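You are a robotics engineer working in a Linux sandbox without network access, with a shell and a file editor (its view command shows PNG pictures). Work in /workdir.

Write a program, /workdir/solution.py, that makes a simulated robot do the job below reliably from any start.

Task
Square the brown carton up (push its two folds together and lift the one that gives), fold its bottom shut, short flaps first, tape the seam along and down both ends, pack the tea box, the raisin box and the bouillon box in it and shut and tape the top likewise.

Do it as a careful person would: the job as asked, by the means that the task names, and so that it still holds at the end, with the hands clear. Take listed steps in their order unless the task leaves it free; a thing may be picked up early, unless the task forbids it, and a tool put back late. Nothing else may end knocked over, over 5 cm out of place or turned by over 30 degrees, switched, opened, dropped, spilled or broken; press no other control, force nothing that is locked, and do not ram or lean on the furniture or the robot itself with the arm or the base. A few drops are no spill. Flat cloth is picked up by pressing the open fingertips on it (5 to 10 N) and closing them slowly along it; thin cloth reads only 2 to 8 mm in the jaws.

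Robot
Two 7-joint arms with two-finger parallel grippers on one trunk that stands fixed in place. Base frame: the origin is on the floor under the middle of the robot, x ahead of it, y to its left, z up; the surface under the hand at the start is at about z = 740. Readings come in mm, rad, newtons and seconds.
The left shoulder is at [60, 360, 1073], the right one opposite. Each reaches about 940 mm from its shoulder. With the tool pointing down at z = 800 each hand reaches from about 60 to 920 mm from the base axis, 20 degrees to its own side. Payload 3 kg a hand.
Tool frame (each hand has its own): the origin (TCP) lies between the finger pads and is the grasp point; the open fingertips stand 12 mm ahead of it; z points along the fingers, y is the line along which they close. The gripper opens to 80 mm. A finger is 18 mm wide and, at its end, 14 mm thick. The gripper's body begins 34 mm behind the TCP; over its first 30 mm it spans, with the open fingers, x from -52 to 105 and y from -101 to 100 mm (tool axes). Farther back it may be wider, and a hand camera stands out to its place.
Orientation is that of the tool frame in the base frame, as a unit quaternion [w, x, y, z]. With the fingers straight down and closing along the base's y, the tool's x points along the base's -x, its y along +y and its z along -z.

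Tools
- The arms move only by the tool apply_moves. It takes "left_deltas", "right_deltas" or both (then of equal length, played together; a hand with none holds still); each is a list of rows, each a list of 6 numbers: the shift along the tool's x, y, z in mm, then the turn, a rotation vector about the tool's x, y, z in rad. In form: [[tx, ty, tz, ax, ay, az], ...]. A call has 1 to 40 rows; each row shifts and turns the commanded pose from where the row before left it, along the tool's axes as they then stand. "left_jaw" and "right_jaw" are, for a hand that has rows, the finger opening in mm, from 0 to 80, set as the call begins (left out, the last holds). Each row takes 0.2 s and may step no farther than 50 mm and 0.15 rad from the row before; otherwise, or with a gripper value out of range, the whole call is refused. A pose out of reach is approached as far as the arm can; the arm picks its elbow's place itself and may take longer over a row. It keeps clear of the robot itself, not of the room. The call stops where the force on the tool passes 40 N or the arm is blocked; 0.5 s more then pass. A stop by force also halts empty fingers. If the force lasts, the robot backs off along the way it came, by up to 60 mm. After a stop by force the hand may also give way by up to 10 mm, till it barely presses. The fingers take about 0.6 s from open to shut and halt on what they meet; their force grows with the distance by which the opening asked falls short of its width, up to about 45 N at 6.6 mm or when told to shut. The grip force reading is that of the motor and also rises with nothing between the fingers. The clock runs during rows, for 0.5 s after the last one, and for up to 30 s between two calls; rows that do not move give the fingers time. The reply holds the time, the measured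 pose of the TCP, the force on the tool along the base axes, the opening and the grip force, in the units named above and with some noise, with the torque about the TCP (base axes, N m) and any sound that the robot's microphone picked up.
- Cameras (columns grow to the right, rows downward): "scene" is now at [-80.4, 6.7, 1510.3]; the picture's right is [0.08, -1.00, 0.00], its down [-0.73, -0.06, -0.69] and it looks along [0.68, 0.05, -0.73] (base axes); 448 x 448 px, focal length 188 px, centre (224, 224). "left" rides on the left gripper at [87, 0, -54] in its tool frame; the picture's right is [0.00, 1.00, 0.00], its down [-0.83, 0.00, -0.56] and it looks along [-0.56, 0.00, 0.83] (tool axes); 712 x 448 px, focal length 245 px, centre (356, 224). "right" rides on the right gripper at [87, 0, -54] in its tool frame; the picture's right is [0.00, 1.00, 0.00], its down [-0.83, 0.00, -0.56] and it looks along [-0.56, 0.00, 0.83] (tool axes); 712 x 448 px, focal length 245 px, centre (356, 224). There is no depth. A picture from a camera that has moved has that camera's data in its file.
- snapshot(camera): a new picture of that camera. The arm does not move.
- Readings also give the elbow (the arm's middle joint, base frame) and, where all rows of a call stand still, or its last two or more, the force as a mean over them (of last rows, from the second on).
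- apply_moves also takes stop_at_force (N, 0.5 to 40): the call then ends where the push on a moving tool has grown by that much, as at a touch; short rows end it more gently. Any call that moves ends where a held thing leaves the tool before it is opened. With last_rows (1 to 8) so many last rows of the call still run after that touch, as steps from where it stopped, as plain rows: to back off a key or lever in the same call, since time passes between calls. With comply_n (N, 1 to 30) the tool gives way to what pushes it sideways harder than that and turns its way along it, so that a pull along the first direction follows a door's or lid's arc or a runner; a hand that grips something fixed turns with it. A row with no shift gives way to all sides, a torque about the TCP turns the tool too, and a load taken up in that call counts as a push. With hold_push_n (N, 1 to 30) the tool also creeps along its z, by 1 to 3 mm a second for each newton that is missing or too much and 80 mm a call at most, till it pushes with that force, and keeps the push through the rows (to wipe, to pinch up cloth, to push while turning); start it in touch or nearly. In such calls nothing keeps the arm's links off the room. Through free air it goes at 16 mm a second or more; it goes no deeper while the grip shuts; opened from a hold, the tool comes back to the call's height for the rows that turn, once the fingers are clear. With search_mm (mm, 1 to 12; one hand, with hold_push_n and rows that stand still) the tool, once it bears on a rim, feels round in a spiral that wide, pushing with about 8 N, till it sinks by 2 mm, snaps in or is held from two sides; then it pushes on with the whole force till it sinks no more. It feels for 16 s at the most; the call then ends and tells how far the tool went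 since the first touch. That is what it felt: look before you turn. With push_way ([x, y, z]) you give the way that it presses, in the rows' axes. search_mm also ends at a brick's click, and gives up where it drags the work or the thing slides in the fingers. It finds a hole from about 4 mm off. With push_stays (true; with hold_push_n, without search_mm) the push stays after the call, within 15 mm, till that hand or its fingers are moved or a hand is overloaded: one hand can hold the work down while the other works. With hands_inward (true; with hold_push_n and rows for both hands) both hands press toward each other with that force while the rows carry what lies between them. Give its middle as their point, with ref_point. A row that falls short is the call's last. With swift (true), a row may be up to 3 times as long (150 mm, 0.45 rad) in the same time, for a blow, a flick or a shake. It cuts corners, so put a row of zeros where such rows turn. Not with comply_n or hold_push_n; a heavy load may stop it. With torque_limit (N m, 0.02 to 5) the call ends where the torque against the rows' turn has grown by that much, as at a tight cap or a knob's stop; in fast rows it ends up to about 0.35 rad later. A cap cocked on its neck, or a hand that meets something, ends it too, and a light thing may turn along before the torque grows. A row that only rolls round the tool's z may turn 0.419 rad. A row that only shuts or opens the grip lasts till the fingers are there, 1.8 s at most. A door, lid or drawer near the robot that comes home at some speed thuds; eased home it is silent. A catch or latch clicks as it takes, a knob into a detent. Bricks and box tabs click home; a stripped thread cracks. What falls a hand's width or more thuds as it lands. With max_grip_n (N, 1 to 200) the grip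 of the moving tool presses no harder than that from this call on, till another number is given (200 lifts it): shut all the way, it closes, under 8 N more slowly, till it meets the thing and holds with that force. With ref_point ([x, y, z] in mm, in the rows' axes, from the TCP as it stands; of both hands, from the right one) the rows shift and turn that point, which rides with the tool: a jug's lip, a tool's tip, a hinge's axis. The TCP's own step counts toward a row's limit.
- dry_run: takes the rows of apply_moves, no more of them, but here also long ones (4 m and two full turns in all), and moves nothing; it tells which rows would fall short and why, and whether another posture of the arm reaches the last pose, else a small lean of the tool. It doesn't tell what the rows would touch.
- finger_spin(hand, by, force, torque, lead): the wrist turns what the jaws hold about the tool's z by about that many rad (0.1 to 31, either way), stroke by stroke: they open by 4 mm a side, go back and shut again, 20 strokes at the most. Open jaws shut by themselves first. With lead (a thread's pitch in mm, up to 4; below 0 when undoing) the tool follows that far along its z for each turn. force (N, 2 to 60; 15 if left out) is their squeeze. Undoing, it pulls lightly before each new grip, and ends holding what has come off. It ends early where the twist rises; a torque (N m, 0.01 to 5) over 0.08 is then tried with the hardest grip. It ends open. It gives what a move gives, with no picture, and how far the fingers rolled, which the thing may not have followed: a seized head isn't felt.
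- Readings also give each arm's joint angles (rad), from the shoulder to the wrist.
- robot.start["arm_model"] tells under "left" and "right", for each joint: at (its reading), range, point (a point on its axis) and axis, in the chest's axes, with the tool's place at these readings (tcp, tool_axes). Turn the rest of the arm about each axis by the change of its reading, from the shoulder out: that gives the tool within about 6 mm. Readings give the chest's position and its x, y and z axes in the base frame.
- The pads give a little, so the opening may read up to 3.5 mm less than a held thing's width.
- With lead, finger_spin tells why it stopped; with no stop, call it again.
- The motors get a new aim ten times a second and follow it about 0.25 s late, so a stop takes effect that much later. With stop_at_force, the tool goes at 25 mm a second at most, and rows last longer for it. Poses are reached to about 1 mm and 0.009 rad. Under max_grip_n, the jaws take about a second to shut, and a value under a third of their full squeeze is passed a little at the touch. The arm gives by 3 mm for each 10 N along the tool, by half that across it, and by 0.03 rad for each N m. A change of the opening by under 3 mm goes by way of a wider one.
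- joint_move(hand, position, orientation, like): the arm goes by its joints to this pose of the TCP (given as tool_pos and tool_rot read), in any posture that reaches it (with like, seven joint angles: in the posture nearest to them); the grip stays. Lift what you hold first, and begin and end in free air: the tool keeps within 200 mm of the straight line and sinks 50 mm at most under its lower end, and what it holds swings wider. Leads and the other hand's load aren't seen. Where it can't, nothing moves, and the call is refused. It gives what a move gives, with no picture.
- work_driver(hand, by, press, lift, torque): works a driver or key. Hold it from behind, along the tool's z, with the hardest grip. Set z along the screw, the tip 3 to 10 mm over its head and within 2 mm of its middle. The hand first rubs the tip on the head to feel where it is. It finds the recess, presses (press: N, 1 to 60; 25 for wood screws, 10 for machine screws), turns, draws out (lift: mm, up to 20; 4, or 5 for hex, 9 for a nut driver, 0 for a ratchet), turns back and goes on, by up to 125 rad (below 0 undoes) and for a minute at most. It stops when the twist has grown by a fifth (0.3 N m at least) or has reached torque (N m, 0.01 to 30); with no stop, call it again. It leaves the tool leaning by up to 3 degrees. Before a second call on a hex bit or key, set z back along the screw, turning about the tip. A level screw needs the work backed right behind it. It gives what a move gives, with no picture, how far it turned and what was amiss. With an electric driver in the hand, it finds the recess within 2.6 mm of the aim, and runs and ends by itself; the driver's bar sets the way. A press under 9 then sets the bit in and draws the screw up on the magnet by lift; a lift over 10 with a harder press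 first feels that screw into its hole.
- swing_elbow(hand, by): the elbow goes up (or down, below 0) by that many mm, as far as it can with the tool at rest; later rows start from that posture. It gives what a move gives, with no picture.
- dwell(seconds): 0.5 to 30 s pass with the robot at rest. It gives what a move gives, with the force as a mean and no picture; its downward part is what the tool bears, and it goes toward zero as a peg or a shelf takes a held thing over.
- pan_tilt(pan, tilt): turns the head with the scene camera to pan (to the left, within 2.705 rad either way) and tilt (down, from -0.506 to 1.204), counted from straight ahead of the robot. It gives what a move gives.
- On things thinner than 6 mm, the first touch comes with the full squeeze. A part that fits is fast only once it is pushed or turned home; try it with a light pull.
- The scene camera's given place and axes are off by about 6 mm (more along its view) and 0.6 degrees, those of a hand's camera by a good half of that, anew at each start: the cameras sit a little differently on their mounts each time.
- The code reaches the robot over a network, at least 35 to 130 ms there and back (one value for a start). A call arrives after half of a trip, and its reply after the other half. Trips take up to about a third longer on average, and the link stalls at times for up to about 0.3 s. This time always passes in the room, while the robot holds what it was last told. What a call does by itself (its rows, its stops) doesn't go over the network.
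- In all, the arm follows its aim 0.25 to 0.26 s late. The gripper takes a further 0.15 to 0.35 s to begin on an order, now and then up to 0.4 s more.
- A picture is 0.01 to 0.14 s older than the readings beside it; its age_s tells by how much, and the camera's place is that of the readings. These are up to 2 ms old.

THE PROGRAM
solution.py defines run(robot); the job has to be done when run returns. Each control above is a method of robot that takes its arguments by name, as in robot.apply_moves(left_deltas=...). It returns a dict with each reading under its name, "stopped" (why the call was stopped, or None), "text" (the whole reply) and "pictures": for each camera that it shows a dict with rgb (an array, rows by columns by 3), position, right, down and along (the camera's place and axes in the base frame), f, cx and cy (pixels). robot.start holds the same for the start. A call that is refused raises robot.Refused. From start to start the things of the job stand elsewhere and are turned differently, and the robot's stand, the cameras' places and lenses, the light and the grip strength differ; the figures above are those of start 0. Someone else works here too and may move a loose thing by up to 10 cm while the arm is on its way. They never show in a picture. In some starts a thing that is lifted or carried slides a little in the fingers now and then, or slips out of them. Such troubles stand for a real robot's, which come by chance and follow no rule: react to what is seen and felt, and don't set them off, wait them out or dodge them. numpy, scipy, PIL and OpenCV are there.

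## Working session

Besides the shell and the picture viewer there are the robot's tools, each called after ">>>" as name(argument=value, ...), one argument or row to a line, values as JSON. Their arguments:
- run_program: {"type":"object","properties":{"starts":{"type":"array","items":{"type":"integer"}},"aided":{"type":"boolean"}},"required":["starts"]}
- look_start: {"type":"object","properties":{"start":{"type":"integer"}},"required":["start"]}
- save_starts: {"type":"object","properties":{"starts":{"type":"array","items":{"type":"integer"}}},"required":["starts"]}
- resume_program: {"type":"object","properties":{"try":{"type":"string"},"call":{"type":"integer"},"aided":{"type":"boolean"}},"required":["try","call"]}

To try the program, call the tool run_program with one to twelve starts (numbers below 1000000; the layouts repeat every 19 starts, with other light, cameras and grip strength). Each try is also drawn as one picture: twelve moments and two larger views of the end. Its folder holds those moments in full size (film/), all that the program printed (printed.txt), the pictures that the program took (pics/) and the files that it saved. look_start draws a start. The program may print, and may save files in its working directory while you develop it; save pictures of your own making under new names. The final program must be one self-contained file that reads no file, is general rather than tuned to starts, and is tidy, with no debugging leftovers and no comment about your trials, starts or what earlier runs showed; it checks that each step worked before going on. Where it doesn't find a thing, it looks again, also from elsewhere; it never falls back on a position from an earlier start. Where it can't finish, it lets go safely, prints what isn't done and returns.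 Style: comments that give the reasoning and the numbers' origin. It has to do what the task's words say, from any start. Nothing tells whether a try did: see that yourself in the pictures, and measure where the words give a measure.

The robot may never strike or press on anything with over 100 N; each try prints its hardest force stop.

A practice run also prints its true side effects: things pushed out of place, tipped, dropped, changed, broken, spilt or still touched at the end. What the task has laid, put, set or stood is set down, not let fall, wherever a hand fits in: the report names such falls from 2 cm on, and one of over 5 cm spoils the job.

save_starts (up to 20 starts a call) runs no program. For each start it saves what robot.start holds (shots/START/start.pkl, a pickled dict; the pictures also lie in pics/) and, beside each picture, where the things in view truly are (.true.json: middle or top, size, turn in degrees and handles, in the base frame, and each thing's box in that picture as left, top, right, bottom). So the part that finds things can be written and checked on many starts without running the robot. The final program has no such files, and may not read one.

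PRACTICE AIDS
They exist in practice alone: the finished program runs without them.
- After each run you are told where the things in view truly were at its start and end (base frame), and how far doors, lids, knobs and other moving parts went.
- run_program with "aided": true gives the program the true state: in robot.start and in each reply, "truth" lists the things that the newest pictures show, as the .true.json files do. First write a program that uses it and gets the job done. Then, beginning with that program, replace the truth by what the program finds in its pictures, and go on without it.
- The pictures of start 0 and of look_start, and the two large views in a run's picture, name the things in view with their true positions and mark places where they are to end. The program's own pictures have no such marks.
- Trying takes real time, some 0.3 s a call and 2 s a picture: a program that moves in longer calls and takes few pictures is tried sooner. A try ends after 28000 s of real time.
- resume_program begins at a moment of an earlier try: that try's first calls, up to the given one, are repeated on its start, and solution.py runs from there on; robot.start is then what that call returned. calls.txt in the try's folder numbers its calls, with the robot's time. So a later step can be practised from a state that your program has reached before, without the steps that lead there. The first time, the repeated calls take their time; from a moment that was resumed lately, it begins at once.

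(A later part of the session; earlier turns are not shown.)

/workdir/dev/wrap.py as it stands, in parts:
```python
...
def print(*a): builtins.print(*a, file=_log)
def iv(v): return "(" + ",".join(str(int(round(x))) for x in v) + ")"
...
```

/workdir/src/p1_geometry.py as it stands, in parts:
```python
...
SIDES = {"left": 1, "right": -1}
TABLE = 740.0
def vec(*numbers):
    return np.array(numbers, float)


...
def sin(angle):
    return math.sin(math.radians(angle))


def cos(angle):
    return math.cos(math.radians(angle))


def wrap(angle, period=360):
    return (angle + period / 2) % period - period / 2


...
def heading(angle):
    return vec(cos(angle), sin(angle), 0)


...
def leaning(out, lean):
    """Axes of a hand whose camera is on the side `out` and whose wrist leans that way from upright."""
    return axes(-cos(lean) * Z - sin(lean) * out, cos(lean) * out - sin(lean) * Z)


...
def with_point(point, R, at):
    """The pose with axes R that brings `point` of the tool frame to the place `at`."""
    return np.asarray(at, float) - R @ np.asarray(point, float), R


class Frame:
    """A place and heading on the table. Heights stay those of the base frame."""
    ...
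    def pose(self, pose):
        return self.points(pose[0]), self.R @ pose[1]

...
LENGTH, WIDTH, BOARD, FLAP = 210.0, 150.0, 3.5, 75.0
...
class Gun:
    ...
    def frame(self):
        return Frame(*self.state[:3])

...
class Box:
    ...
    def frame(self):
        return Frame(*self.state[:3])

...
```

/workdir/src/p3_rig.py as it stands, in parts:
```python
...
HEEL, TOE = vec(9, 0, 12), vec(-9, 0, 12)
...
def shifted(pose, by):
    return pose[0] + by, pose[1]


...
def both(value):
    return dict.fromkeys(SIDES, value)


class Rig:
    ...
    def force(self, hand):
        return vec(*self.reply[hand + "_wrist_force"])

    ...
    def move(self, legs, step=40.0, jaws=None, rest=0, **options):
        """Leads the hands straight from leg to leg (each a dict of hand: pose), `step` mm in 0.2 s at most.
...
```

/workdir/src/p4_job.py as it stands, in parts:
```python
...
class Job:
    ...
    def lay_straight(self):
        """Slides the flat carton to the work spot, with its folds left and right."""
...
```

```bash
cd /workdir && sed -n 620,920p src/p4_job.py; cat dev/build.py; cat dev/lg.sh dev/sum.sh; ls | head -30; ls tries | tail -12
```

```text
        self.hold_down(55, 48)
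        roll((1 - wall, top - 5, 30), (-9 - wall, 7, 40), (-9 - wall, -11, 85), (5 - wall, -11, 85), step=8)
        press(X, 6)
        roll((6 - wall, -TAIL, 85))
        press(X, 6)
        roll((-25 - wall, -TAIL, 85))
        for away in (70, 90, 110, 130, 150):
            roll((-away - wall, 5 - TAIL, 35), step=12)
            if rig.heard("snap"):
                break
        else:
            raise Trouble("the tape did not tear off")
        rig.go("left", on_seam(frame, 35, 120, rim + 110), self.lookout("left"))
        self.carry("right", self.rolling(-165, 5 - TAIL, 25, -125), self.rolling(-20, LOW - rim, 35, -240),
                   shifted(self.gun_home, 60 * Z))

    def taped(self):
        """Whether tape shows along the seam, down the far end and down the near one."""
        def deeper(view, strip):
            """How much deeper a brown the strip is than the card on both sides: 0.3 to 0.6 for tape."""
            middle, *beside = (np.median(view.read(view.tint, view.project(frame.points(
                [(x, y + dy, rim + z) for x, z in strip for dy in (-8, 8)]))), axis=0) for y in (0, -55, 55))
            return min((middle - beside) @ heading(300)[:2])

        views = self.see_carton()
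        frame, rim = self.carton.frame(), self.carton.rim
        self.rig.move([{"left": frame.pose((172 * heading(42) + (rim + 65) * Z, leaning(heading(42), -10))),
                        "right": frame.pose((150 * heading(205) + (rim + 65) * Z, leaning(heading(205), 0)))}])
        far, near = self.look(*SIDES)
        self.rig.move([{hand: self.lookout(hand) for hand in SIDES}])
        ends = [deeper(view, [(end * (END + BOARD / 2), -z) for z in range(16, 33, 4)])
                for view, end in ((far, 1), (near, -1))]
        # Glare pales the glossy tape, so each stretch is judged by its better view, and two of seven are excused.
        seam = [max(deeper(view, [(x + dx, BOARD / 2) for dx in range(-12, 13, 4)]) for view in views)
                for x in range(-90, 91, 30)]
        return vec(sorted(seam)[2], *ends) > 0.13

    def put_gun_back(self):
        """Lays the gun where it was taken from, and picks it up once more if it fell short of there."""
        for _ in range(3):
            if "right" not in self.loads:
                self.fetch_gun()
            self.put("right", self.gun_home)
            self.rig.go("right", shifted(self.gun_home, 170 * Z), jaw=80)
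            if self.find(self.gun, self.look("right")):
                miss = row(self.gun_home, self.gun.grasp())
                if norm(miss[:3]) < 25 and norm(miss[3:]) < math.radians(12):
                    self.gun_home = None
                    return
        raise Trouble("the tape gun is not back in its place")

    def turn_round(self):
        """Turns the shut carton end for end between both hands, in the three strokes that the arms can reach."""
        def hands(frame, room, up=0.0):
            return clamp(frame, 0, self.carton.rim - 27 + up, half + room, 0, lean=15)

        for quarter, half, yaw in ((0, SIDE, 48), (90, END, 132), (180, SIDE, 180)):
            self.carton.state[2] = 70 + wrap(self.carton.state[2] - 70, 180)
            if self.carton.state[2] > yaw - 20:
                continue
            start, end = self.carton.frame(quarter), Frame(*self.spot.origin[:2], yaw - quarter)
            self.rig.move([hands(start, 30, 90), hands(start, 28)], jaws=both(50))
            self.rig.move([hands(start, room) for room in (18, 11, 6, 1, -3.5)], rest=3)
            self.feel(SIDES, start.R @ Y, 3, "the carton")
            self.rig.move([hands(start.toward(end, part), -3.5, 1) for part in span(0, 1, 0.06)], step=12)
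            self.rig.move([hands(end, room) for room in (3, 10, 28)] + [hands(end, 30, 90)])
            self.carton.state[:3] = *end.origin[:2], wrap(yaw, 180)
            self.see_carton()

    def tape(self):
        if abs(self.carton.state[2]) > 20:
            self.turn_round()
        for _ in range(3):
            if not self.fresh_tape:
                if min(self.carton.flaps[2:]) < 80 and self.rig.force("left")[2] < HOLD / 2:
                    self.fold_long_flaps()
                if self.rig.force("left")[2] < HOLD / 2:
                    self.hold_down(-45, 0)
                self.bring_gun()
                self.roll_tape()
                self.fresh_tape = True
            self.put_gun_back()
            seam, far_end, near_end = self.taped()
            self.fresh_tape = False
            if seam and near_end:
                if far_end:
                    return
                # At the far end the gun is a long lever, too long for a weak grip. At the near end it is not.
                self.turn_round()
        raise Trouble("the tape does not cover the seam and both ends")

    def turn_seam_ahead(self):
        self.pinch_flap()
        self.swivel(0)

    # ---- packing

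    def tip_over(self):
        """Tips the carton toward the robot by a quarter turn, which is all that the wrists have room for."""
        rig, frame, spot = self.rig, self.carton.frame(), self.spot
        squeeze, on_end = SIDE - 3.5, LENGTH / 2 + BOARD
        # Where the hands hold, and how high that is before and after. The second hold is
        # 12 nearer the opening, so that the grippers end clear of the table.
        x, before, below, attitude = {"standing": (0, OPEN, on_end, "on end"),
                                      "on end": (12, on_end, SEALED + 12, "standing")}[self.carton.attitude]
        with self.leading_to(Carton(attitude, True, *spot.origin[:2], 0)):
            rig.move([clamp(frame, x, 1020, 170, 10), clamp(frame, x, TABLE + before, 120, 50)], jaws=both(50))
            rig.move([clamp(frame, x, TABLE + before, half, 50) for half in (105, 95, 88, 83, 78, squeeze)], rest=3)
            self.feel(SIDES, Y, 3, "the carton")
            rig.move([clamp(frame.toward(spot, tip / 90), x * (1 - tip / 90),
                            TABLE + 6 + before * cos(tip) + below * sin(tip), squeeze, 50 - tip)
                      for tip in span(0, 90, 6)], step=8)
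            rig.move([clamp(spot, 0, TABLE + below, half, -40) for half in (squeeze, 83)], step=3)
            rig.move([clamp(spot, 0, TABLE + below, 97, -40), clamp(spot, 0, 920, 115, -20),
                      clamp(spot, 0, 1000, 140, 0)])

    def bend_out(self, frame, hands, half, crease, farthest, leans):
        """Bends flaps outward so far that they stay out, since the hand is wider than the opening."""
        def at(fold, up=0.0):
            lean = np.interp(fold, (-120, 0), leans)
            return {hand: frame.pose(at_flap(vec(0, SIDES[hand] * half, self.carton.middle + crease + up),
                                             SIDES[hand] * Y, fold, 56, leaning(SIDES[hand] * Y, lean), inside=True))
                    for hand in hands}

        self.rig.move([at(4, 70)], jaws=dict.fromkeys(hands, 70))
        self.rig.move([at(fold) for fold in span(4, farthest, 6)], step=10, rest=4)
        self.feel(hands, Z, 1.5, "a flap")
        self.rig.move([at(fold) for fold in span(farthest, -30, 15)] + [at(-30, 80)])

    def spread_long_flap(self):
        """Bends one long flap out and turns it toward the robot. The other stays upright, to hold the carton by."""
        self.pinch_flap()
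        if self.carton.flaps[2] > -40:
            self.bend_out(self.carton.frame(), ["left"], SIDE, LONG_CREASE, -130, (15, 36))
            self.rig.go("left", shifted(self.lookout("left"), 100 * Y))
            self.carton.flaps[2] = -66
        self.swivel(90)

    def spread_short_flaps(self):
        self.bend_out(self.carton.frame(90), SIDES, END, SHORT_CREASE, -120, (25, 25))
        self.carton.flaps[:2] = -60
        self.see_carton()

    def within(self, y, z, roll=0.0):
        """The hand in the carton, z above its floor. Off the middle it must roll, for its body to clear the rim."""
        return self.carton.frame(90).pose((vec(-4, y, TABLE + 2 * BOARD + z), turn(X, roll) @ leaning(-X, -12)))

    def stow(self, box, side):
        """Sets the box in the hand down: at the carton's right end (side -1), its left end (1) or between (0).

        Returns whether it stayed in the hand till then.
        """
        roll, width = 20 * side, self.rig.width("left")
        pose = self.within(48 * side, (box.size.min() + 2) * cos(roll) + width / 2 * abs(sin(roll)), roll)
        way = at_height(self.rig.aim["left"], OVER_FLAPS), at_height(pose, OVER_FLAPS), shifted(pose, 110 * Z)
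        if not (self.carry("left", *way) and self.carry("left", shifted(pose, -4 * Z), stop_at_force=5)):
            return False
        if self.rig.pose("left")[0][2] > self.carton.rim - 12:
            raise Trouble(f"the {box.name} does not go down into the carton")
        self.release("left", width + 7)
        if side:
            # The lower finger nudges the box to the wall, which leaves room for the fingers in the middle.
            self.rig.go("left", shifted(pose, self.carton.frame(90).R @ vec(0, 8 * side, 2)), jaw=26, step=2, rest=3)
        return True

    def look_inside(self, box):
        """The box's y and yaw in the carton; None unless its colour covers a third of its smaller face there."""
        self.rig.go("left", at_height(self.rig.aim["left"], OVER_FLAPS))
        self.see_carton(["left"])
        frame = self.carton.frame(90)
        self.rig.go("left", frame.pose((vec(45, 0, 1000), DOWN)), jaw=80)
        view, = self.look("left")
        floor = np.array([(x, y, TABLE + 40) for x in range(-74, 75, 2) for y in range(-104, 105, 2)])
        mask = view.mask(box.colours[0] + " inside").astype(np.float32)
        blot = floor[view.read(mask, view.project(frame.points(floor))) > 0.5]
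        if 4 * len(blot) < box.size[0] * box.size.min() / 3:
            return None
        (xx, xy), (_, yy) = np.cov(blot[:, :2].T)
        return blot[:, 1].mean(), math.degrees(math.atan2(2 * xy, xx - yy)) / 2

    def touch_inside(self, pose, jaw):
        """Lowers the empty hand into the carton till it touches. Returns how far short of the pose it stays."""
        self.rig.go("left", at_height(pose, OVER_FLAPS), shifted(pose, 110 * Z), jaw=jaw)
        self.rig.go("left", pose, stop_at_force=4)
        return self.rig.pose("left")[0][2] - pose[0][2]

    def slide_inside(self, y):
        """Slides the box that lies at y to the carton's middle, under the shut fingertips."""
        # They touch 9 inside the TCP, which cannot come nearer the middle than 13 while the hand is rolled.
        side, start = np.sign(y), min(abs(y) + 19, 84)
        poses = [self.within(side * at, 40, side * np.interp(at, (13, 40), (14, 25)))
                 for at in span(start, max(13, start - 1.2 * abs(y)), 5)]
        up = self.touch_inside(poses[0], 0)
        # Under a harder push the box would take the carton along.
        self.rig.go("left", *(shifted(pose, up * Z) for pose in poses[:1] * 3 + poses),
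                    hold_push_n=3, push_way=(-Z @ poses[0][1]).tolist())

    def retrieve(self, box):
        """Grips a box that slipped into the carton, in the middle, where the hand fits. Returns whether it could."""
        for _ in range(8):
            seen = self.look_inside(box)
            if not seen or norm(self.carton.frame().origin - self.spot.origin) > 60:
                break
            y, yaw = seen
            if abs(y) > 10:
                self.slide_inside(y)
                continue
            opening = min(80, np.median(box.size) + 12 + 1.5 * abs(y) + abs(yaw) / 3)
            self.touch_inside(self.within(0, box.size.min() - 2), opening)
            if self.rig.grip("left", 0, BOX_SQUEEZE) > 12:
                self.loads["left"] = box.home
                return True
        print(f"The {box.name} stays in the carton as it fell.")
        return False

    def fetch_box(self, box):
        """Lifts a box and turns it for packing before it comes over the flaps. Returns whether it is in the hand."""
        self.step_aside(*SIDES)
        hold = self.approach(box, **PACKING_GRIP)
        if hold is None:
            self.park(box)
            return False
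        box.home = box.frame().pose(hold)
        return (self.take("left", box.home, box.size[1], BOX_SQUEEZE)
                and self.carry("left", at_height(box.home, OVER_FLAPS))
                and self.carry("left", at_height(self.within(210, 0), OVER_FLAPS)))

    def pack(self, name, side):
        box, set_down = next(box for box in self.boxes if name in box.colours), False
        for _ in range(9):
            inside = box.home and self.look_inside(box)
            if inside and (set_down or not self.retrieve(box)):
                return self.boxes.remove(box)
            set_down = (inside or self.fetch_box(box)) and self.stow(box, side)
        raise Trouble(f"the {box.name} is not in the carton")

    # ---- when a step fails

    def let_go(self):
        """Backs both hands out of the work, and sets what they carry down where it came from."""
        for hand in reversed(SIDES):
            clear = [shifted(self.rig.aim[hand], by) for by in (70 * Z, 120 * Z - 50 * X)]
            if hand in self.loads and self.carry(hand, *clear):
                self.put(hand, self.loads[hand])
        for hand in SIDES:
            if 1.5 < self.rig.width(hand) < 12:
                self.rig.grip(hand, 30)
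        backed = {hand: shifted(pose, -50 * pose[1][:, 2]) for hand, pose in self.rig.aim.items()}
        raised = {hand: at_height(pose, max(1050, pose[0][2])) for hand, pose in backed.items()}
        self.rig.move([backed, raised], step=15)

    def attempt(self, name, step):
        """Does a step, and after a mishap takes a fresh look and does it again, twice at most."""
        for _ in range(2):
            try:
                return step()
            except Trouble as trouble:
                print(f"Trying again to {name}: {trouble}")
            self.let_go()
            if self.spot:
                self.see_carton()
        return step()

    def steps(self):
        def shutting(end):
            return [(f"fold the {end}'s short flaps", self.fold_short_flaps),
                    (f"turn the {end}'s seam ahead", self.turn_seam_ahead),
                    (f"fold the {end}'s long flaps", self.fold_long_flaps),
                    (f"tape the {end}", self.tape)]

        return [("find the things", self.survey),
                ("make room", self.clear_room),
                ("open the carton", self.open_up),
                ("stand it up", self.stand_up),
                ("square it", self.square),
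                *shutting("bottom"),
                ("tip the carton on end", self.tip_over),
                ("tip it onto its bottom", self.tip_over),
                ("spread a long flap", self.spread_long_flap),
                ("spread the short flaps", self.spread_short_flaps),
                ("pack the tea box", lambda: self.pack("tea", -1)),
                ("pack the raisin box", lambda: self.pack("raisin", 1)),
                ("pack the bouillon box", lambda: self.pack("bouillon", 0)),
                *shutting("top")]


def run(robot):
    job = Job(robot)
    steps = job.steps()
    for number, (name, step) in enumerate(steps):
        try:
            job.attempt(name, step)
        except Trouble as trouble:
            print(f"Could not {name}: {trouble}")
            print("Not done:", "; ".join(name for name, _ in steps[number:]))
            try:
                job.let_go()
            except Trouble as hindrance:
                print("Could not clear the hands:", hindrance)
            return
    print("The carton is packed and taped.")
#!/usr/bin/env python3
# build.py final | build.py LAST [trydir stage] [+extra.py]
import sys,glob,pickle,base64
src=''.join(open(f).read()+('\n' if i<3 else '') for i,f in enumerate(sorted(glob.glob('/workdir/src/p*.py'))))
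a=[x for x in sys.argv[1:] if x[0]!='+']; ex=[x[1:] for x in sys.argv[1:] if x[0]=='+']
if a[0]!='final':
    res=[]
    for m,p in [('        self.carton.state[2] = 90 + wrap(frame.yaw - 90', '        print("SLOT", round(ahead, 2), round(behind, 2), frame.yaw)\n'), ('        return vec(sorted(seam)[2]', '        print("TAPE", np.round(seam, 2).tolist(), np.round(ends, 2).tolist())\n'), ('        return blot[:, 1].mean()', '        print("AREA", box.name, 4 * len(blot), blot.mean(axis=0), math.degrees(math.atan2(2 * xy, xx - yy)) / 2)\n')]:
        assert src.count(m)==1,m; src=src.replace(m,p+m)
    for t,k in zip(a[1::2],a[2::2]):
        f=glob.glob(f'/workdir/runs/{t}*/**/state.pkl',recursive=True)[0]; st=pickle.load(open(f,'rb'))['states'][int(k)] if int(k)<100 else pickle.load(open(f.replace('state.pkl','drops.pkl'),'rb'))[int(k)]
        res.append(base64.b64encode(st)); print(f.split('/')[3],'resume at call',pickle.loads(st)[1])
    src+=open('/workdir/dev/wrap.py').read()+f'LAST={a[0]}\nRESUME={res!r}\n'+''.join(open(e).read() for e in ex)
open('/workdir/solution.py','w').write(src); compile(src,'s','exec')
#!/bin/bash
# lg.sh try from to
sed -n "/^ #$2 /,/^ #$3 /p" /workdir/runs/$1/log.txt | grep -v ' pic[0-9]* \(left\|right\)$' | sed 's/(the readings are from after the stop); the commanded pose is now the measured one//; s/the force on the tool passed its limit//' | cut -c1-${4:-210}
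#!/bin/bash
/workdir/dev/show.sh 0 $1 | sed 's/(the readings are from after the stop); the commanded pose is now the measured one//; s/; the commanded pose is now the measured one//; s/the force on the tool passed its limit//; s/approached as far as the arm can//' | cut -c1-230
dev
pics
runs
shots
solution.py
src
start0ls: cannot access 'tries': No such file or directory
```

```bash
cd /workdir && ls runs | tail -14; dev/lg.sh 090_start107 28 70 230; echo; dev/lg.sh 090_start108 50 58 230; echo; dev/lg.sh 090_start95 58 66 230
```

```text
086_start84
087_start94
088_start94
089_start83
090_start102
090_start103
090_start105
090_start107
090_start108
090_start110
090_start112
090_start115
090_start95
090_start99
 #28 51s drag R(647,-96,885)w80 | carton(641,-25,742)y-89 
 #29 54s see_carton L(579,110,1050)w0 R(580,-171,1049)w0
  FIND#31 carton ok q[0.94] (642,-99,91,178,0,0,0,0) err(0.0 1.2 -0.4)
 #32 57s open_up L(640,106,862)w61 R(643,-304,871)w60
 #33 58s open_up L(642,105,766)w61 R(647,-298,772)w60
 #34 61s open_up L(640,102,753)F(1,-3,2)w61 R(644,-296,760)w60
 #35 62s open_up L(641,97,753)w61 R(645,-289,760)w60 STOP stopped in row 4 (left hand):  at 40 N 
Cut short: stopped in row 4 (left hand):  at 40 N 
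 #36 68s let_go L(641,103,1048)w61 R(644,-281,1049)w60
 #37 69s see_carton L(580,110,1050)w0 R(578,-172,1050)w0
  FIND#39 carton ok q[0.21, 0.96] (643,-99,91,179,0,0,0,0) err(0.9 0.6 -0.1)
Trying again to open the carton: the carton fell flat again
 #40 71s let_go L(574,122,1098)w0 R(573,-182,1097)w0
 #41 72s see_carton L(582,111,1052)w0 R(579,-170,1052)w0
  FIND#43 carton ok q[0.97] (643,-99,91,179,0,0,1,0) err(0.9 0.7 -0.1)
 #44 74s see_carton L(580,110,1051)w0 R(578,-171,1050)w0
  FIND#46 carton ok q[0.97] (643,-100,91,179,0,0,1,0) err(0.8 0.4 0.0)
 #47 76s open_up L(639,106,865)w60 R(643,-304,869)F(1,0,1)w61
 #48 78s open_up L(640,101,765)w60 R(646,-296,771)w61
 #49 80s open_up L(640,100,753)F(-2,1,6)w60 R(648,-297,756)w61
 #50 81s open_up L(640,96,753)w60 R(648,-290,758)w61 STOP stopped in row 4 (left hand):  at 40 N 
Cut short: stopped in row 4 (left hand):  at 40 N 
 #51 86s let_go L(641,102,1051)w60 R(645,-280,1048)w61
 #52 89s see_carton L(579,109,1050)w0 R(580,-170,1052)w0
  FIND#54 carton ok q[0.21, 0.95] (643,-99,91,179,0,0,0,0) err(0.8 0.7 -0.1)
Trying again to open the carton: the carton fell flat again
 #55 91s let_go L(574,121,1100)w0 R(574,-182,1098)w0
 #56 92s see_carton L(579,111,1050)w0 R(581,-170,1050)w0
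  FIND#58 carton ok q[0.96] (643,-99,91,179,0,0,1,0) err(1.1 0.5 -0.0)
 #59 94s see_carton L(579,110,1050)w0 R(581,-170,1050)w0
  FIND#61 carton ok q[0.96] (643,-100,91,179,-1,0,1,0) err(1.2 0.4 0.0)
 #62 97s open_up L(641,106,861)w60 R(648,-301,869)w60
 #63 98s open_up L(641,100,767)w60 R(648,-297,771)w60
 #64 101s open_up L(639,100,753)w60 R(646,-297,757)w60
 #65 105s open_up L(642,89,753)F(-1,22,5)w61 R(647,-286,778)F(2,-19,2)w60 | carton(642,-26,742)y-89 LW=10 
 #66 109s open_up L(640,90,754)F(-1,4,-1)w61 R(645,-240,864)F(0,-4,0)w60 | carton(641,-26,743)y-89 LW=48 
 #67 117s open_up L(640,56,777)w60 R(645,-230,908)F(-2,-3,12)w60 | carton(643,-98,742)y-90 LW=77 
 #68 120s open_up L(641,84,908)w60 R(644,-292,959)w60 | LW=62 
 #69 122s see_carton L(576,109,1052)w0 R(579,-171,1051)w0
 #70 124s unwind left [-0.693, 0.016, 1.114, 2.173, 0.22, 0.771, -0.859]

 #50 82s see_carton L(579,111,1050)w0 R(581,-170,1051)w0
  FIND#52 carton ok q[0.85] (646,-102,89,178,0,0,0,0) err(0.2 -1.2 -0.6)
 #53 84s open_up L(648,103,862)w60 R(643,-306,873)w60
 #54 86s open_up L(649,98,769)w60 R(644,-300,775)w60
 #55 88s open_up L(649,98,753)F(0,0,2)w60 R(643,-301,760)w60
 #56 90s open_up L(648,92,753)w60 R(644,-294,759)w60 STOP stopped in row 4 (left hand):  at 40 N 
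Cut short: stopped in row 4 (left hand):  at 40 N 
 #57 94s let_go L(648,98,1050)w60 R(644,-284,1052)w60
 #58 96s see_carton L(578,110,1051)w0 R(578,-173,1050)w0

 #58 97s see_carton L(579,111,1049)w0 R(581,-172,1051)w0
  FIND#60 carton ok q[0.91] (644,-102,90,178,0,0,0,0) err(-0.2 0.5 -0.2)
 #61 100s open_up L(642,103,864)w61 R(644,-301,868)w60
 #62 101s open_up L(645,100,767)w61 R(643,-300,776)w60
 #63 104s open_up L(646,99,753)F(-1,0,3)w61 R(643,-300,758)w60
 #64 105s open_up L(646,94,753)w61 R(642,-295,759)w60 STOP stopped in row 4 (left hand):  at 40 N 
Cut short: stopped in row 4 (left hand):  at 40 N 
 #65 110s let_go L(646,97,1050)w61 R(642,-287,1052)w60
 #66 112s see_carton L(581,112,1051)w0 R(580,-171,1050)w0
```

```bash
cd /workdir && cat dev/wrap.py; cat dev/show.sh; cat dev/ed.py
```

```text
# ================= DEV HARNESS =================
import builtins, pickle, base64, sys, time, traceback, json
np.set_printoptions(precision=1, suppress=True, linewidth=200)
_log = open("log.txt", "w", buffering=1)
def print(*a): builtins.print(*a, file=_log)
def iv(v): return "(" + ",".join(str(int(round(x))) for x in v) + ")"
class Proxy:
    def __init__(s, robot, n):
        s.r, s.n, s.start, s.Refused, s.T, s.last, s.t, s.pics = robot, n, robot.start, robot.Refused, {}, {}, 0, 0
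    def truth(s, r):
        t = r.get("truth"); o = ""
        for e in (t["things"] if isinstance(t, dict) else t) if t else []:
            k = e["name"]; s.T[k] = dict(e, n=s.n)
            if "now" in e: v = "".join(w[0] for w in k.split()[2:]).upper().replace("BF", "b").replace("TF", "t") + f"={round(e['now'])} "; key = round(e["now"] / 3)
            elif k not in ("brown carton inside",):
                c = e.get('centre', e.get('top'))
                v = f"{k.split()[-1 if 'box' not in k else 0]}{iv(c)}y{e.get('yaw', 0):.0f}{'t%s' % e['tilt'] if e.get('tilt') else ''} "; key = v
            else: continue
            if s.last.get(k) != key and not k.endswith(("back wall", "right wall")): o += v
            s.last[k] = key
        return o
    def __getattr__(s, name):
        f = getattr(s.r, name)
        def call(**a):
            r = f(**a); s.n += 1; JOINTS[s.n] = {k: v for k, v in r.items() if k.endswith(("angles", "elbow", "_pos", "_rot"))}; s.t = r.get("time", s.t); tr = s.truth(r)
            fr = [x for x in traceback.extract_stack()[:-1] if x.name not in ("call", "move", "go", "shift", "grip", "<listcomp>", "look", "carry", "roll")][-1]
            o = f" #{s.n} {s.t:.0f}s {fr.name}"
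            if name == "snapshot":
                s.pics += 1; o += f" pic{s.pics} {a['camera']}"
            for h in SIDES:
                F = r.get(h + "_wrist_force")
                if F is not None and (h + "_deltas" in a or norm(F) > 4.5):
                    o += f" {h[0].upper()}{iv(r[h + '_tool_pos'])}" + (f"F{iv(F)}" if norm(F) > 1.8 else "") + f"w{r[h + '_width']:.0f}"
            if name == "joint_move": o += f" {a['hand']} {r[a['hand'] + '_joint angles']}"
            if r.get("heard"): o += f" heard={r['heard']}"
            if r.get("stopped"): o += " TOUCH" if "as much as was asked" in r["stopped"] else " STOP " + r["stopped"][:200]
            ex = [l for l in r.get("text", "").split("\n") if l and l != "taken" and not any(l.startswith(k) for k in ("stops so far", "time:", "left_", "right_", "chest", "head pan", "left joints allow", "right joints allow", "heard", "stopped")) and "as much as was asked" not in l]
            print(o + (" | " + tr if tr else "") + (" >> " + " / ".join(ex)[:300] if ex else ""))
            return r
        return call
def draw(v, things):
    im = np.clip(v.rgb, 0, 255).astype(np.uint8)[:, :, ::-1].copy()
    for t in things:
        for p in outline(v, t)[4]: cv2.circle(im, (int(round(p[0] * 4)), int(round(p[1] * 4))), 4, (255, 0, 255), -1, cv2.LINE_AA, 2)
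    return im
def versus(t):
    T = PX.T
    try:
        if t.name == "carton":
            if t.state[3] > 170:
                e = T["brown carton"]; c, yaw = vec(*e["centre"]) + 75 * heading(e["yaw"]), e["yaw"]
            else:
                e = T["brown carton left wall"]; L, R = vec(*e["centre"]), vec(*T["brown carton right wall"]["centre"]); c = (L + R) / 2; yaw = T["brown carton"]["yaw"]
                if T["brown carton right wall"]["n"] < PX.n - 2: return ""
        else:
            e = T["red tape gun" if "gun" in t.name else t.name]; c, yaw = vec(*e["centre"]), e["yaw"]
        return " err(%.1f %.1f %.1f)" % (*(t.state[:2] - c[:2]), wrap(t.state[2] - yaw, 180))
    except KeyError: return ""
_fit, _find, _q = fit, Job.find, []
def fit(*a, **k):
    q = _fit(*a, **k); _q.append(round(q, 2)); return q
def find(self, thing, views, *a, **k):
    del _q[:]; before = pickle.dumps({k: v for k, v in thing.__dict__.items()}); ok = _find(self, thing, views, *a, **k)
    print(f"  FIND#{PX.n} {thing.name} {'ok' if ok else 'NO'} q{_q} {iv(thing.state)}{getattr(thing, 'roll', '') or ''}{versus(thing)}")
    cv2.imwrite(f"f{PX.n:03d}_{thing.name.split()[0]}.jpg", np.hstack([draw(v, [thing]) for v in views[-2:]]), [1, 80])
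    FINDS.append(dict(n=PX.n, pic=PX.pics, count=len(views), cls=type(thing).__name__, before=before, after=thing.state.copy(), truth=dict(PX.T), mounts={h: m.copy() for h, m in self.rig.mounts.items()}, casts=self.rig.casts, table=self.table.__dict__))
    return ok
Job.find = find
_after = after
ERR = []
_move = Rig.move
def move(self, legs, *a, **k):
    r = _move(self, legs, *a, **k)
    if not r and legs:
        for h, p in legs[-1].items():
            if norm(self.force(h)) < 1.5: e = row(p, self.pose(h)); ERR.append((norm(e[:3]), math.degrees(norm(e[3:]))))
    return r
Rig.move = move
FINDS = []; JOINTS = {}
def freeze(o):
    if type(o).__name__ in ("Job", "Rig", "Frame", "Gun", "Box", "Carton", "Table"):
        return ("@", type(o).__name__, {k: freeze(v) for k, v in o.__dict__.items() if k not in ("robot", "reply")})
    if isinstance(o, list): return [freeze(v) for v in o]
    return o
def thaw(o):
    if isinstance(o, tuple) and len(o) == 3 and isinstance(o[0], str) and o[0] == "@":
        x = object.__new__(globals()[o[1]]); x.__dict__.update({k: thaw(v) for k, v in o[2].items()}); return x
    if isinstance(o, list): return [thaw(v) for v in o]
    return o
def run(robot):
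    global PX
    first, states = 0, {}
    if RESUME:
        first, n, st = min((pickle.loads(base64.b64decode(r)) for r in RESUME), key=lambda e: sum(norm((thaw(e[2]).rig.aim[h][0] - robot.start[h + "_tool_pos"])[:2]) for h in SIDES)); PX = Proxy(robot, n); job = Job(PX); old = thaw(st)
        job.rig.__dict__.update(old.__dict__.pop("rig").__dict__); job.__dict__.update(old.__dict__)
    else:
        PX = Proxy(robot, 0); job = Job(PX)
    PX.truth(robot.start); STEPS = job.steps()
    try:
        for k in range(first, len(STEPS) + 1):
            states[k] = pickle.dumps((k, PX.n, freeze(job)))
            if k > LAST or k == len(STEPS): break
            print(f"== {k} {STEPS[k][0]} (call {PX.n}, {PX.t:.0f}s) corner", PX.T.get("brown carton left wall", {}).get("now"))
            job.attempt(*STEPS[k])
            if k == 0: print("  CAL", job.table.__dict__, *[m for m in job.rig.mounts.values()], *[t.name[:4] + versus(t) for t in [job.carton, job.gun] + job.boxes])
        EXTRA(job)
        print(f"== END ok {PX.t:.0f}s"); builtins.print("ok")
    except Exception as e:
        print(f"== FAIL in {k}: {e!r}"[:300]); builtins.print("FAIL", k, repr(e)[:150])
        if not isinstance(e, Trouble): print(traceback.format_exc()[-900:])
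        for c in ("scene", "left", "right"): PX.snapshot(camera=c)
    print("ERR", np.percentile(ERR, (50, 90, 100), axis=0).T.round(2).tolist() if ERR else "")
    pickle.dump(dict(states=states, finds=FINDS, joints=JOINTS), open("state.pkl", "wb"))
def EXTRA(job): pass
Box.home = None
Box.base = TABLE
#!/bin/bash
# show.sh [tail] : summary of the last run's tries
cd /workdir; date +%T; n=${2:-$(ls runs | tail -1 | cut -d_ -f1)}
for d in runs/${n}_*; do echo "## $d"; grep -E 'STOP|NO q|slipped|thud|>>|Trying|Cut short' $d/log.txt | cut -c1-330 | head -8; grep -E '^== ' $d/log.txt | tail -2;  if [ "${1:-0}" != 0 ]; then sed '/== FAIL/q' $d/log.txt | tail -$1 | cut -c1-260; fi; done
import glob
def ed(n,*pairs):
    p=glob.glob(f'/workdir/src/p{n}*.py')[0] if isinstance(n,int) else n; s=open(p).read()
    for a,b in zip(pairs[::2],pairs[1::2]):
        if s.count(a)!=1: print('!! count',s.count(a),a[:70]); continue
        s=s.replace(a,b)
    open(p,'w').write(s)
def method(n,name,text):
    """replace a whole def (method or function) by text"""
    import re
    p=glob.glob(f'/workdir/src/p{n}*.py')[0]; L=open(p).read().split('\n')
    i=[k for k,l in enumerate(L) if re.match(rf'( {{4}})?def {name}\(',l)]
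    if len(i)!=1: print('!! def',name,len(i)); return
    i=i[0]; ind=len(L[i])-len(L[i].lstrip()); j=i+1
    while j<len(L) and (not L[j].strip() or len(L[j])-len(L[j].lstrip())>ind): j+=1
    while not L[j-1].strip(): j-=1
    L[i:j]=text.strip('\n').split('\n') if text.strip() else []; open(p,'w').write('\n'.join(L))
```

```bash
cd /workdir && for d in runs/07[1-9]_* runs/08* runs/09*; do [ -f $d/log.txt ] && grep -E 'open_up' $d/log.txt | awk -v d=$(basename $d) '{ if ($0 ~ /L\([0-9]+,[0-9]+,75[0-9]\).*R\([0-9]+,-[0-9]+,7[56][0-9]\)/ && prev=="") {prev=$4" "$5} else if (prev!="") {print d, prev, "=>", $4, $5, $6, $10; prev=""} }'; done | cut -c1-170
```

```text
082_start100 L(653,92,753)w60 R(654,-304,760)w60 => L(655,82,754)F(-1,20,4)w60 R(652,-293,780)F(0,-20,2)w60 | 
082_start101 L(647,101,753)F(-2,1,4)w60 R(641,-298,760)w60 => L(649,89,753)F(-2,20,6)w60 R(641,-285,780)F(0,-17,2)w60 | 
082_start104 L(663,95,753)w60 R(626,-302,758)w60 => L(663,84,753)F(1,20,5)w60 R(627,-289,779)F(-1,-18,2)w61 | 
082_start106 L(690,96,753)w60 R(696,-300,759)w60 => L(692,86,753)F(0,18,2)w60 R(696,-289,779)F(0,-18,2)w60 | 
082_start109 L(701,99,753)F(0,-1,5)w60 R(695,-299,758)w60 => L(702,87,753)F(0,22,7)w60 R(696,-287,779)F(-1,-19,2)w60 | 
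082_start111 L(651,97,753)w60 R(634,-299,760)w61 => L(651,87,753)F(1,19,4)w60 R(636,-286,781)F(0,-18,2)w61 | 
082_start113 L(692,98,753)F(0,-1,2)w60 R(689,-300,759)w60 => L(694,87,753)F(0,17,1)w60 R(689,-287,780)F(0,-17,2)w60 | 
082_start96 L(702,94,753)w60 R(687,-302,760)w60 => L(703,83,753)F(1,20,2)w60 R(689,-291,781)F(0,-17,2)w60 | 
082_start97 L(642,96,753)w60 R(644,-303,760)w60 => L(645,83,753)F(-2,20,4)w60 R(644,-292,779)F(0,-19,2)w60 | 
082_start98 L(644,98,753)F(0,0,2)w60 R(645,-299,759)w60 => L(646,87,753)F(-1,22,4)w60 R(646,-287,780)F(0,-20,2)w60 | 
090_start102 L(646,99,753)F(0,1,3)w61 R(638,-298,759)w60 => L(648,88,753)F(0,21,5)w61 R(640,-286,780)F(-1,-18,1)w60 | 
090_start103 L(637,99,753)F(1,0,2)w60 R(649,-298,759)w60 => L(639,88,753)F(-1,21,4)w60 R(648,-286,780)F(2,-20,2)w60 | 
090_start105 L(648,89,755)w60 R(656,-308,758)w60 => L(651,80,753)F(0,19,1)w60 R(656,-295,780)F(0,-20,2)w60 | 
090_start107 L(640,102,753)F(1,-3,2)w61 R(644,-296,760)w60 => L(641,97,753)w61 R(645,-289,760)w60 STOP 4
090_start107 L(640,100,753)F(-2,1,6)w60 R(648,-297,756)w61 => L(640,96,753)w60 R(648,-290,758)w61 STOP 4
090_start107 L(639,100,753)w60 R(646,-297,757)w60 => L(642,89,753)F(-1,22,5)w61 R(647,-286,778)F(2,-19,2)w60 | 
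090_start108 L(649,98,753)F(0,0,2)w60 R(643,-301,760)w60 => L(648,92,753)w60 R(644,-294,759)w60 STOP 4
090_start108 L(647,100,754)w60 R(646,-300,757)w60 => L(648,89,753)F(-2,18,4)w60 R(647,-287,777)F(1,-17,1)w60 | 
090_start110 L(644,100,753)F(0,-1,2)w60 R(646,-300,758)w59 => L(645,88,753)F(0,19,6)w60 R(646,-286,779)F(1,-19,2)w60 | 
090_start112 L(641,99,753)F(0,1,2)w61 R(638,-299,759)w60 => L(641,88,753)F(-3,23,5)w61 R(638,-287,780)F(1,-20,3)w60 | 
090_start115 L(697,101,753)F(0,0,3)w60 R(690,-296,759)w60 => L(698,91,753)F(0,20,3)w60 R(689,-284,778)F(0,-19,2)w60 | 
090_start95 L(646,99,753)F(-1,0,3)w61 R(643,-300,758)w60 => L(646,94,753)w61 R(642,-295,759)w60 STOP 4
090_start95 L(644,97,754)w60 R(646,-299,758)w60 => L(645,87,753)F(-3,21,4)w60 R(646,-288,779)F(2,-19,2)w60 | 
090_start99 L(650,99,753)w60 R(639,-299,760)w60 => L(651,88,753)F(0,19,3)w59 R(640,-287,779)F(0,-18,1)w61 | 
```

```bash
cd /workdir && cat > dev/x_open.py <<'EOF'

def EXTRA(self):
    self.lay_straight()
    rig, fold = self.rig, (LENGTH + WIDTH) / 2
    def left(frame, angle, push, up=0.0):
        return frame.pose(with_point(TOE, leaning(Y, 6), (0, fold - push, TABLE + 1.8 + up)))
    def right(frame, angle, push, up=0.0):
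        y, z = WIDTH * (1 - cos(angle)) + push - fold, TABLE + 9 + WIDTH * sin(angle) + up + 4
        return frame.pose(with_point(TOE - 7 * Z, leaning(-Y, -11 - angle / 4), (0, y, z)))
    out = []
    for mode in ("both", "still"):
        for up in (-2, -1, -0.5, 0, 0.5, 1, 2, 3):
            e = PX.T["brown carton"]; c, yaw = vec(*e["centre"]) + 75 * heading(e["yaw"]), e["yaw"]
            f = Frame(c[0], c[1], wrap(yaw - 90, 180))
            H = lambda a, pl, pr, u=0: {"left": left(f, a, pl, up + u), "right": right(f, a, pr, u)}
            try:
                rig.move([H(0, -15, -15, 40)], jaws=both(60)); rig.move([H(0, -10, -10, 14)]); rig.move([H(0, -10, -10, -1), H(0, -10, -10)], step=2)
                z0, F0 = rig.pose("left")[0][2], rig.force("left")
                if mode == "both": rig.move([H(0, 11, 11), H(7.7, 11, 11)], step=3, rest=5)
                else: rig.move([H(0, -10, 32), H(7.7, -10, 32)], step=4, rest=5)
                F = iv(rig.force("left")) + iv(rig.force("right")); lw = PX.T["brown carton left wall"]["now"]
                print("RES", mode, up, z0, iv(F0), F, lw)
                if mode == "both": rig.move([H(0, 11, 11), H(0, -10, -10), H(0, -10, -10, 40)], step=6)
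                else: rig.move([H(0, -10, 32), H(0, -10, -30), H(0, -10, -30, 2), H(0, 2, -30, 2), H(0, -10, -30, 2), H(0, -10, -30, 40)], step=6)
            except Trouble as t:
                print("RES", mode, up, z0, iv(F0), "STOP", str(t)[:40])
                rig.move([{h: shifted(rig.aim[h], vec(0, 15 * s, 40)) for h, s in SIDES.items()}])
EOF
python3 dev/build.py 1 090_start107 2 090_start95 2 090_start108 2 +dev/x_open.py
```

```text
090_start107 resume at call 20
090_start95 resume at call 50
090_start108 resume at call 42
```

>>> resume_program(
  try="090_start107",
  call=20,
  aided=true,
)

```text
start 107: the program ran to its end; ended at 266 s after 91 calls; force stops 2, the hardest at 40 N; side effects: none; picture: runs/091_start107/film.png
truly, at the start (base frame, mm): brown carton middle [711.0, -83.0, 742.0], turned -82.0 degrees; tea box middle [690.0, 248.0, 760.0], turned -150.0 degrees; brown carton inside top [667.0, -89.0, 818.0], turned -82.0 degrees; raisin box middle [867.0, 195.0, 755.0], turned 22.0 degrees; bouillon box middle [687.0, 390.0, 756.0], turned -153.0 degrees; brown carton back bottom flap middle [642.0, -243.0, 751.0], turned to 0.0 degrees (shut 90.0, open 0.0); brown carton back wall middle [730.0, -232.0, 751.0], turned to 178.0 degrees (shut 90.0, open 0.0); brown carton front bottom flap middle [623.0, -95.0, 742.0], turned to 0.0 degrees (shut 90.0, open 0.0); brown carton left bottom flap middle [623.0, -64.0, 748.0], turned to 0.0 degrees (shut 90.0, open 0.0); brown carton back top flap middle [818.0, -220.0, 751.0], turned to 0.0 degrees (shut 90.0, open 0.0); brown carton left wall middle [707.0, -53.0, 748.0], turned to 2.0 degrees (shut 90.0, open 0.0); brown carton front top flap middle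 [799.0, -71.0, 742.0], turned to 0.0 degrees (shut 90.0, open 0.0); red tape gun middle [753.0, -503.0, 769.0], turned 10.0 degrees; brown carton left top flap middle [791.0, -42.0, 748.0], turned to 0.0 degrees (shut 90.0, open 0.0)
truly, at the end (base frame, mm): brown carton middle [638.0, -31.0, 742.0], turned -89.0 degrees; tea box middle [690.0, 248.0, 760.0], turned -150.0 degrees; brown carton inside top [594.0, -31.0, 818.0], turned -89.0 degrees; raisin box middle [568.0, 415.0, 755.0], turned -90.0 degrees; bouillon box middle [687.0, 390.0, 756.0], turned -153.0 degrees; brown carton left wall middle [638.0, 0.0, 748.0], turned to 2.0 degrees (shut 90.0, open 0.0); brown carton right wall middle [642.0, -211.0, 744.0], turned to 2.0 degrees (shut 90.0, open 0.0); brown carton left bottom flap middle [553.0, -2.0, 748.0], turned to 0.0 degrees (shut 90.0, open 0.0); brown carton left top flap middle [723.0, 1.0, 748.0], turned to 0.0 degrees (shut 90.0, open 0.0); brown carton right top flap middle [727.0, -209.0, 744.0], turned to 0.0 degrees (shut 90.0, open 0.0); brown carton back wall middle [641.0, -180.0, 751.0], turned to 178.0 degrees (shut 90.0, open 0.0); brown carton right bottom flap middle [557.0, -212.0, 744.0], turned to 0.1 degrees (shut 90.0, open 0.0); brown carton front bottom flap middle [549.0, -32.0, 742.0], turned to 0.2 degrees (shut 90.0, open 0.0); brown carton front top flap middle [727.0, -29.0, 742.0], turned to 0.1 degrees (shut 90.0, open 0.0); brown carton back top flap middle [730.0, -179.0, 751.0], turned to 0.0 degrees (shut 90.0, open 0.0); brown carton back bottom flap middle [552.0, -182.0, 751.0], turned to 0.0 degrees (shut 90.0, open 0.0)
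truly, parts that move: brown carton back bottom flap turns from 90 (shut) to 0 (open) degrees: 0 at the start, 0 to 0 on the way, 0 at the end; brown carton back wall turns from 90 (shut) to 0 (open) degrees: 178 at the start, 169.9 to 178 on the way, 178 at the end; brown carton front bottom flap turns from 90 (shut) to 0 (open) degrees: 0 at the start, 0 to 0.2 on the way, 0.2 at the end; brown carton left bottom flap turns from 90 (shut) to 0 (open) degrees: 0 at the start, 0 to 0 on the way, 0 at the end; brown carton back top flap turns from 90 (shut) to 0 (open) degrees: 0 at the start, 0 to 0 on the way, 0 at the end; brown carton left wall turns from 90 (shut) to 0 (open) degrees: 2 at the start, 2 to 10.1 on the way, 2 at the end; brown carton front top flap turns from 90 (shut) to 0 (open) degrees: 0 at the start, 0 to 0.2 on the way, 0.1 at the end; brown carton left top flap turns from 90 (shut) to 0 (open) degrees: 0 at the start, 0 to 0 on the way, 0 at the end
ok
```

```bash
cd /workdir && grep RES runs/091_start107/log.txt
```

```text
RES both -2 753.2 (0,-2,4) STOP stopped in row 5 (left hand): the force 
RES both -1 753.3 (1,0,5) STOP stopped in row 5 (left hand): the force 
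RES both -0.5 753.3 (-1,0,4) (-1,20,7)(1,-20,2) 9.3
RES both 0 753.6 (-1,-1,0) (-1,20,4)(1,-21,2) 9.7
RES both 0.5 754.7 (1,0,0) (0,19,4)(0,-18,3) 9.9
RES both 1 753.8 (0,0,0) (-3,20,6)(1,-18,1) 9.6
RES both 2 754.4 (0,0,0) (-2,21,4)(2,-21,2) 2.1
RES both 3 754.6 (0,0,0) (-2,18,2)(1,-17,0) 2.1
RES still -2 753.2 (-1,2,6) (-1,20,10)(1,-22,2) 9.8
RES still -1 753.2 (-2,1,7) (-1,22,8)(2,-22,2) 9.7
RES still -0.5 753.0 (0,-2,5) (-1,18,8)(1,-21,1) 2.0
RES still 0 753.3 (-1,0,1) (-1,19,6)(0,-20,1) 9.6
RES still 0.5 753.0 (2,0,2) (-2,18,4)(1,-19,2) 9.7
RES still 1 753.3 (0,1,0) (-2,19,4)(1,-20,2) 2.0
RES still 2 754.7 (0,1,1) (0,20,1)(1,-20,3) 10.1
RES still 3 755.2 (0,-1,-2) (-1,20,2)(1,-21,2) 2.1
```

```bash
cd /workdir && cat > dev/x_open.py <<'EOF'

def EXTRA(self):
    self.lay_straight()
    rig, fold = self.rig, (LENGTH + WIDTH) / 2
    def left(frame, lean, push, up=0.0):
        return frame.pose(with_point(TOE, leaning(Y, lean), (0, fold - push, TABLE + 18 * sin(lean) + up)))
    def right(frame, angle, push, up=0.0):
        y, z = WIDTH * (1 - cos(angle)) + push - fold, TABLE + 9 + WIDTH * sin(angle) + up + 4
        return frame.pose(with_point(TOE - 7 * Z, leaning(-Y, -11 - angle / 4), (0, y, z)))
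    out = []
    for rep in range(6):
        for lean, push in VARIANTS:
            up = -1
            e = PX.T["brown carton"]; c, yaw = vec(*e["centre"]) + 75 * heading(e["yaw"]), e["yaw"]
            f = Frame(c[0], c[1], wrap(yaw - 90, 180))
            H = lambda a, pl, pr, u=0: {"left": left(f, lean, pl, up + u), "right": right(f, a, pr, u)}
            try:
                rig.move([H(0, -15, -15, 40), H(0, -6, -10, 8)], jaws=both(60)); rig.move([H(0, -6, -10)], step=2)
                z0, F0 = rig.pose("left")[0][2], rig.force("left")
                rig.move([H(0, -6, push + 6), H(7.7, -6, push + 6)], step=4, rest=5)
                F = iv(rig.force("left")) + iv(rig.force("right")); lw = PX.T["brown carton left wall"]["now"]
                print("RES", lean, push, z0, iv(F0), F, lw)
                rig.move([H(0, -6, push + 6), H(0, -6, -30), H(0, -6, -30, 3), H(0, 2, -30, 3), H(0, -10, -30, 3), H(0, -10, -30, 40)], step=6)
            except Trouble as t:
                print("RES", lean, push, z0, iv(F0), "STOP", str(t)[:40])
                rig.move([{h: shifted(rig.aim[h], vec(0, 15 * s, 40)) for h, s in SIDES.items()}])
VARIANTS = [(3, 22), (6, 22), (8, 22), (10, 22), (12, 22), (15, 22), (6, 30), (10, 30)]
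EOF
python3 dev/build.py 1 090_start107 2 090_start95 2 090_start108 2 +dev/x_open.py
```

```text
090_start107 resume at call 20
090_start95 resume at call 50
090_start108 resume at call 42
```

>>> resume_program(
  try="090_start107",
  call=20,
  aided=true,
)

```text
start 107: the program ran to its end; ended at 700 s after 207 calls; force stops 4, the hardest at 40 N; side effects: none; picture: runs/092_start107/film.png
truly, at the start (base frame, mm): brown carton middle [711.0, -83.0, 742.0], turned -82.0 degrees; tea box middle [690.0, 248.0, 760.0], turned -150.0 degrees; brown carton inside top [667.0, -89.0, 818.0], turned -82.0 degrees; raisin box middle [867.0, 195.0, 755.0], turned 22.0 degrees; bouillon box middle [687.0, 390.0, 756.0], turned -153.0 degrees; brown carton back bottom flap middle [642.0, -243.0, 751.0], turned to 0.0 degrees (shut 90.0, open 0.0); brown carton back wall middle [730.0, -232.0, 751.0], turned to 178.0 degrees (shut 90.0, open 0.0); brown carton front bottom flap middle [623.0, -95.0, 742.0], turned to 0.0 degrees (shut 90.0, open 0.0); brown carton left bottom flap middle [623.0, -64.0, 748.0], turned to 0.0 degrees (shut 90.0, open 0.0); brown carton back top flap middle [818.0, -220.0, 751.0], turned to 0.0 degrees (shut 90.0, open 0.0); brown carton left wall middle [707.0, -53.0, 748.0], turned to 2.0 degrees (shut 90.0, open 0.0); brown carton front top flap middle [799.0, -71.0, 742.0], turned to 0.0 degrees (shut 90.0, open 0.0); red tape gun middle [753.0, -503.0, 769.0], turned 10.0 degrees; brown carton left top flap middle [791.0, -42.0, 748.0], turned to 0.0 degrees (shut 90.0, open 0.0)
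truly, at the end (base frame, mm): brown carton middle [656.0, 13.0, 742.0], turned -89.0 degrees; tea box middle [702.0, 258.0, 760.0], turned -150.0 degrees; brown carton inside top [612.0, 12.0, 818.0], turned -89.0 degrees; raisin box middle [568.0, 415.0, 755.0], turned -90.0 degrees; bouillon box middle [687.0, 390.0, 756.0], turned -153.0 degrees; brown carton left wall middle [656.0, 43.0, 748.0], turned to 2.0 degrees (shut 90.0, open 0.0); brown carton right wall middle [660.0, -168.0, 744.0], turned to 2.0 degrees (shut 90.0, open 0.0); brown carton left bottom flap middle [571.0, 41.0, 748.0], turned to 0.0 degrees (shut 90.0, open 0.0); brown carton left top flap middle [741.0, 44.0, 748.0], turned to 0.0 degrees (shut 90.0, open 0.0); brown carton back wall middle [659.0, -137.0, 751.0], turned to 178.0 degrees (shut 90.0, open 0.0); brown carton right bottom flap middle [575.0, -169.0, 744.0], turned to 0.2 degrees (shut 90.0, open 0.0); brown carton right top flap middle [745.0, -166.0, 744.0], turned to 0.1 degrees (shut 90.0, open 0.0); brown carton front bottom flap middle [568.0, 11.0, 742.0], turned to 0.2 degrees (shut 90.0, open 0.0); brown carton front top flap middle [745.0, 14.0, 742.0], turned to 0.2 degrees (shut 90.0, open 0.0); brown carton back bottom flap middle [570.0, -139.0, 751.0], turned to 0.0 degrees (shut 90.0, open 0.0); brown carton back top flap middle [748.0, -136.0, 751.0], turned to 0.0 degrees (shut 90.0, open 0.0)
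truly, parts that move: brown carton back bottom flap turns from 90 (shut) to 0 (open) degrees: 0 at the start, 0 to 0 on the way, 0 at the end; brown carton back wall turns from 90 (shut) to 0 (open) degrees: 178 at the start, 169.8 to 178 on the way, 178 at the end; brown carton front bottom flap turns from 90 (shut) to 0 (open) degrees: 0 at the start, 0 to 0.2 on the way, 0.2 at the end; brown carton left bottom flap turns from 90 (shut) to 0 (open) degrees: 0 at the start, 0 to 0 on the way, 0 at the end; brown carton back top flap turns from 90 (shut) to 0 (open) degrees: 0 at the start, 0 to 0 on the way, 0 at the end; brown carton left wall turns from 90 (shut) to 0 (open) degrees: 2 at the start, 2 to 10.2 on the way, 2 at the end; brown carton front top flap turns from 90 (shut) to 0 (open) degrees: 0 at the start, 0 to 0.3 on the way, 0.2 at the end; brown carton left top flap turns from 90 (shut) to 0 (open) degrees: 0 at the start, 0 to 0 on the way, 0 at the end
ok
```

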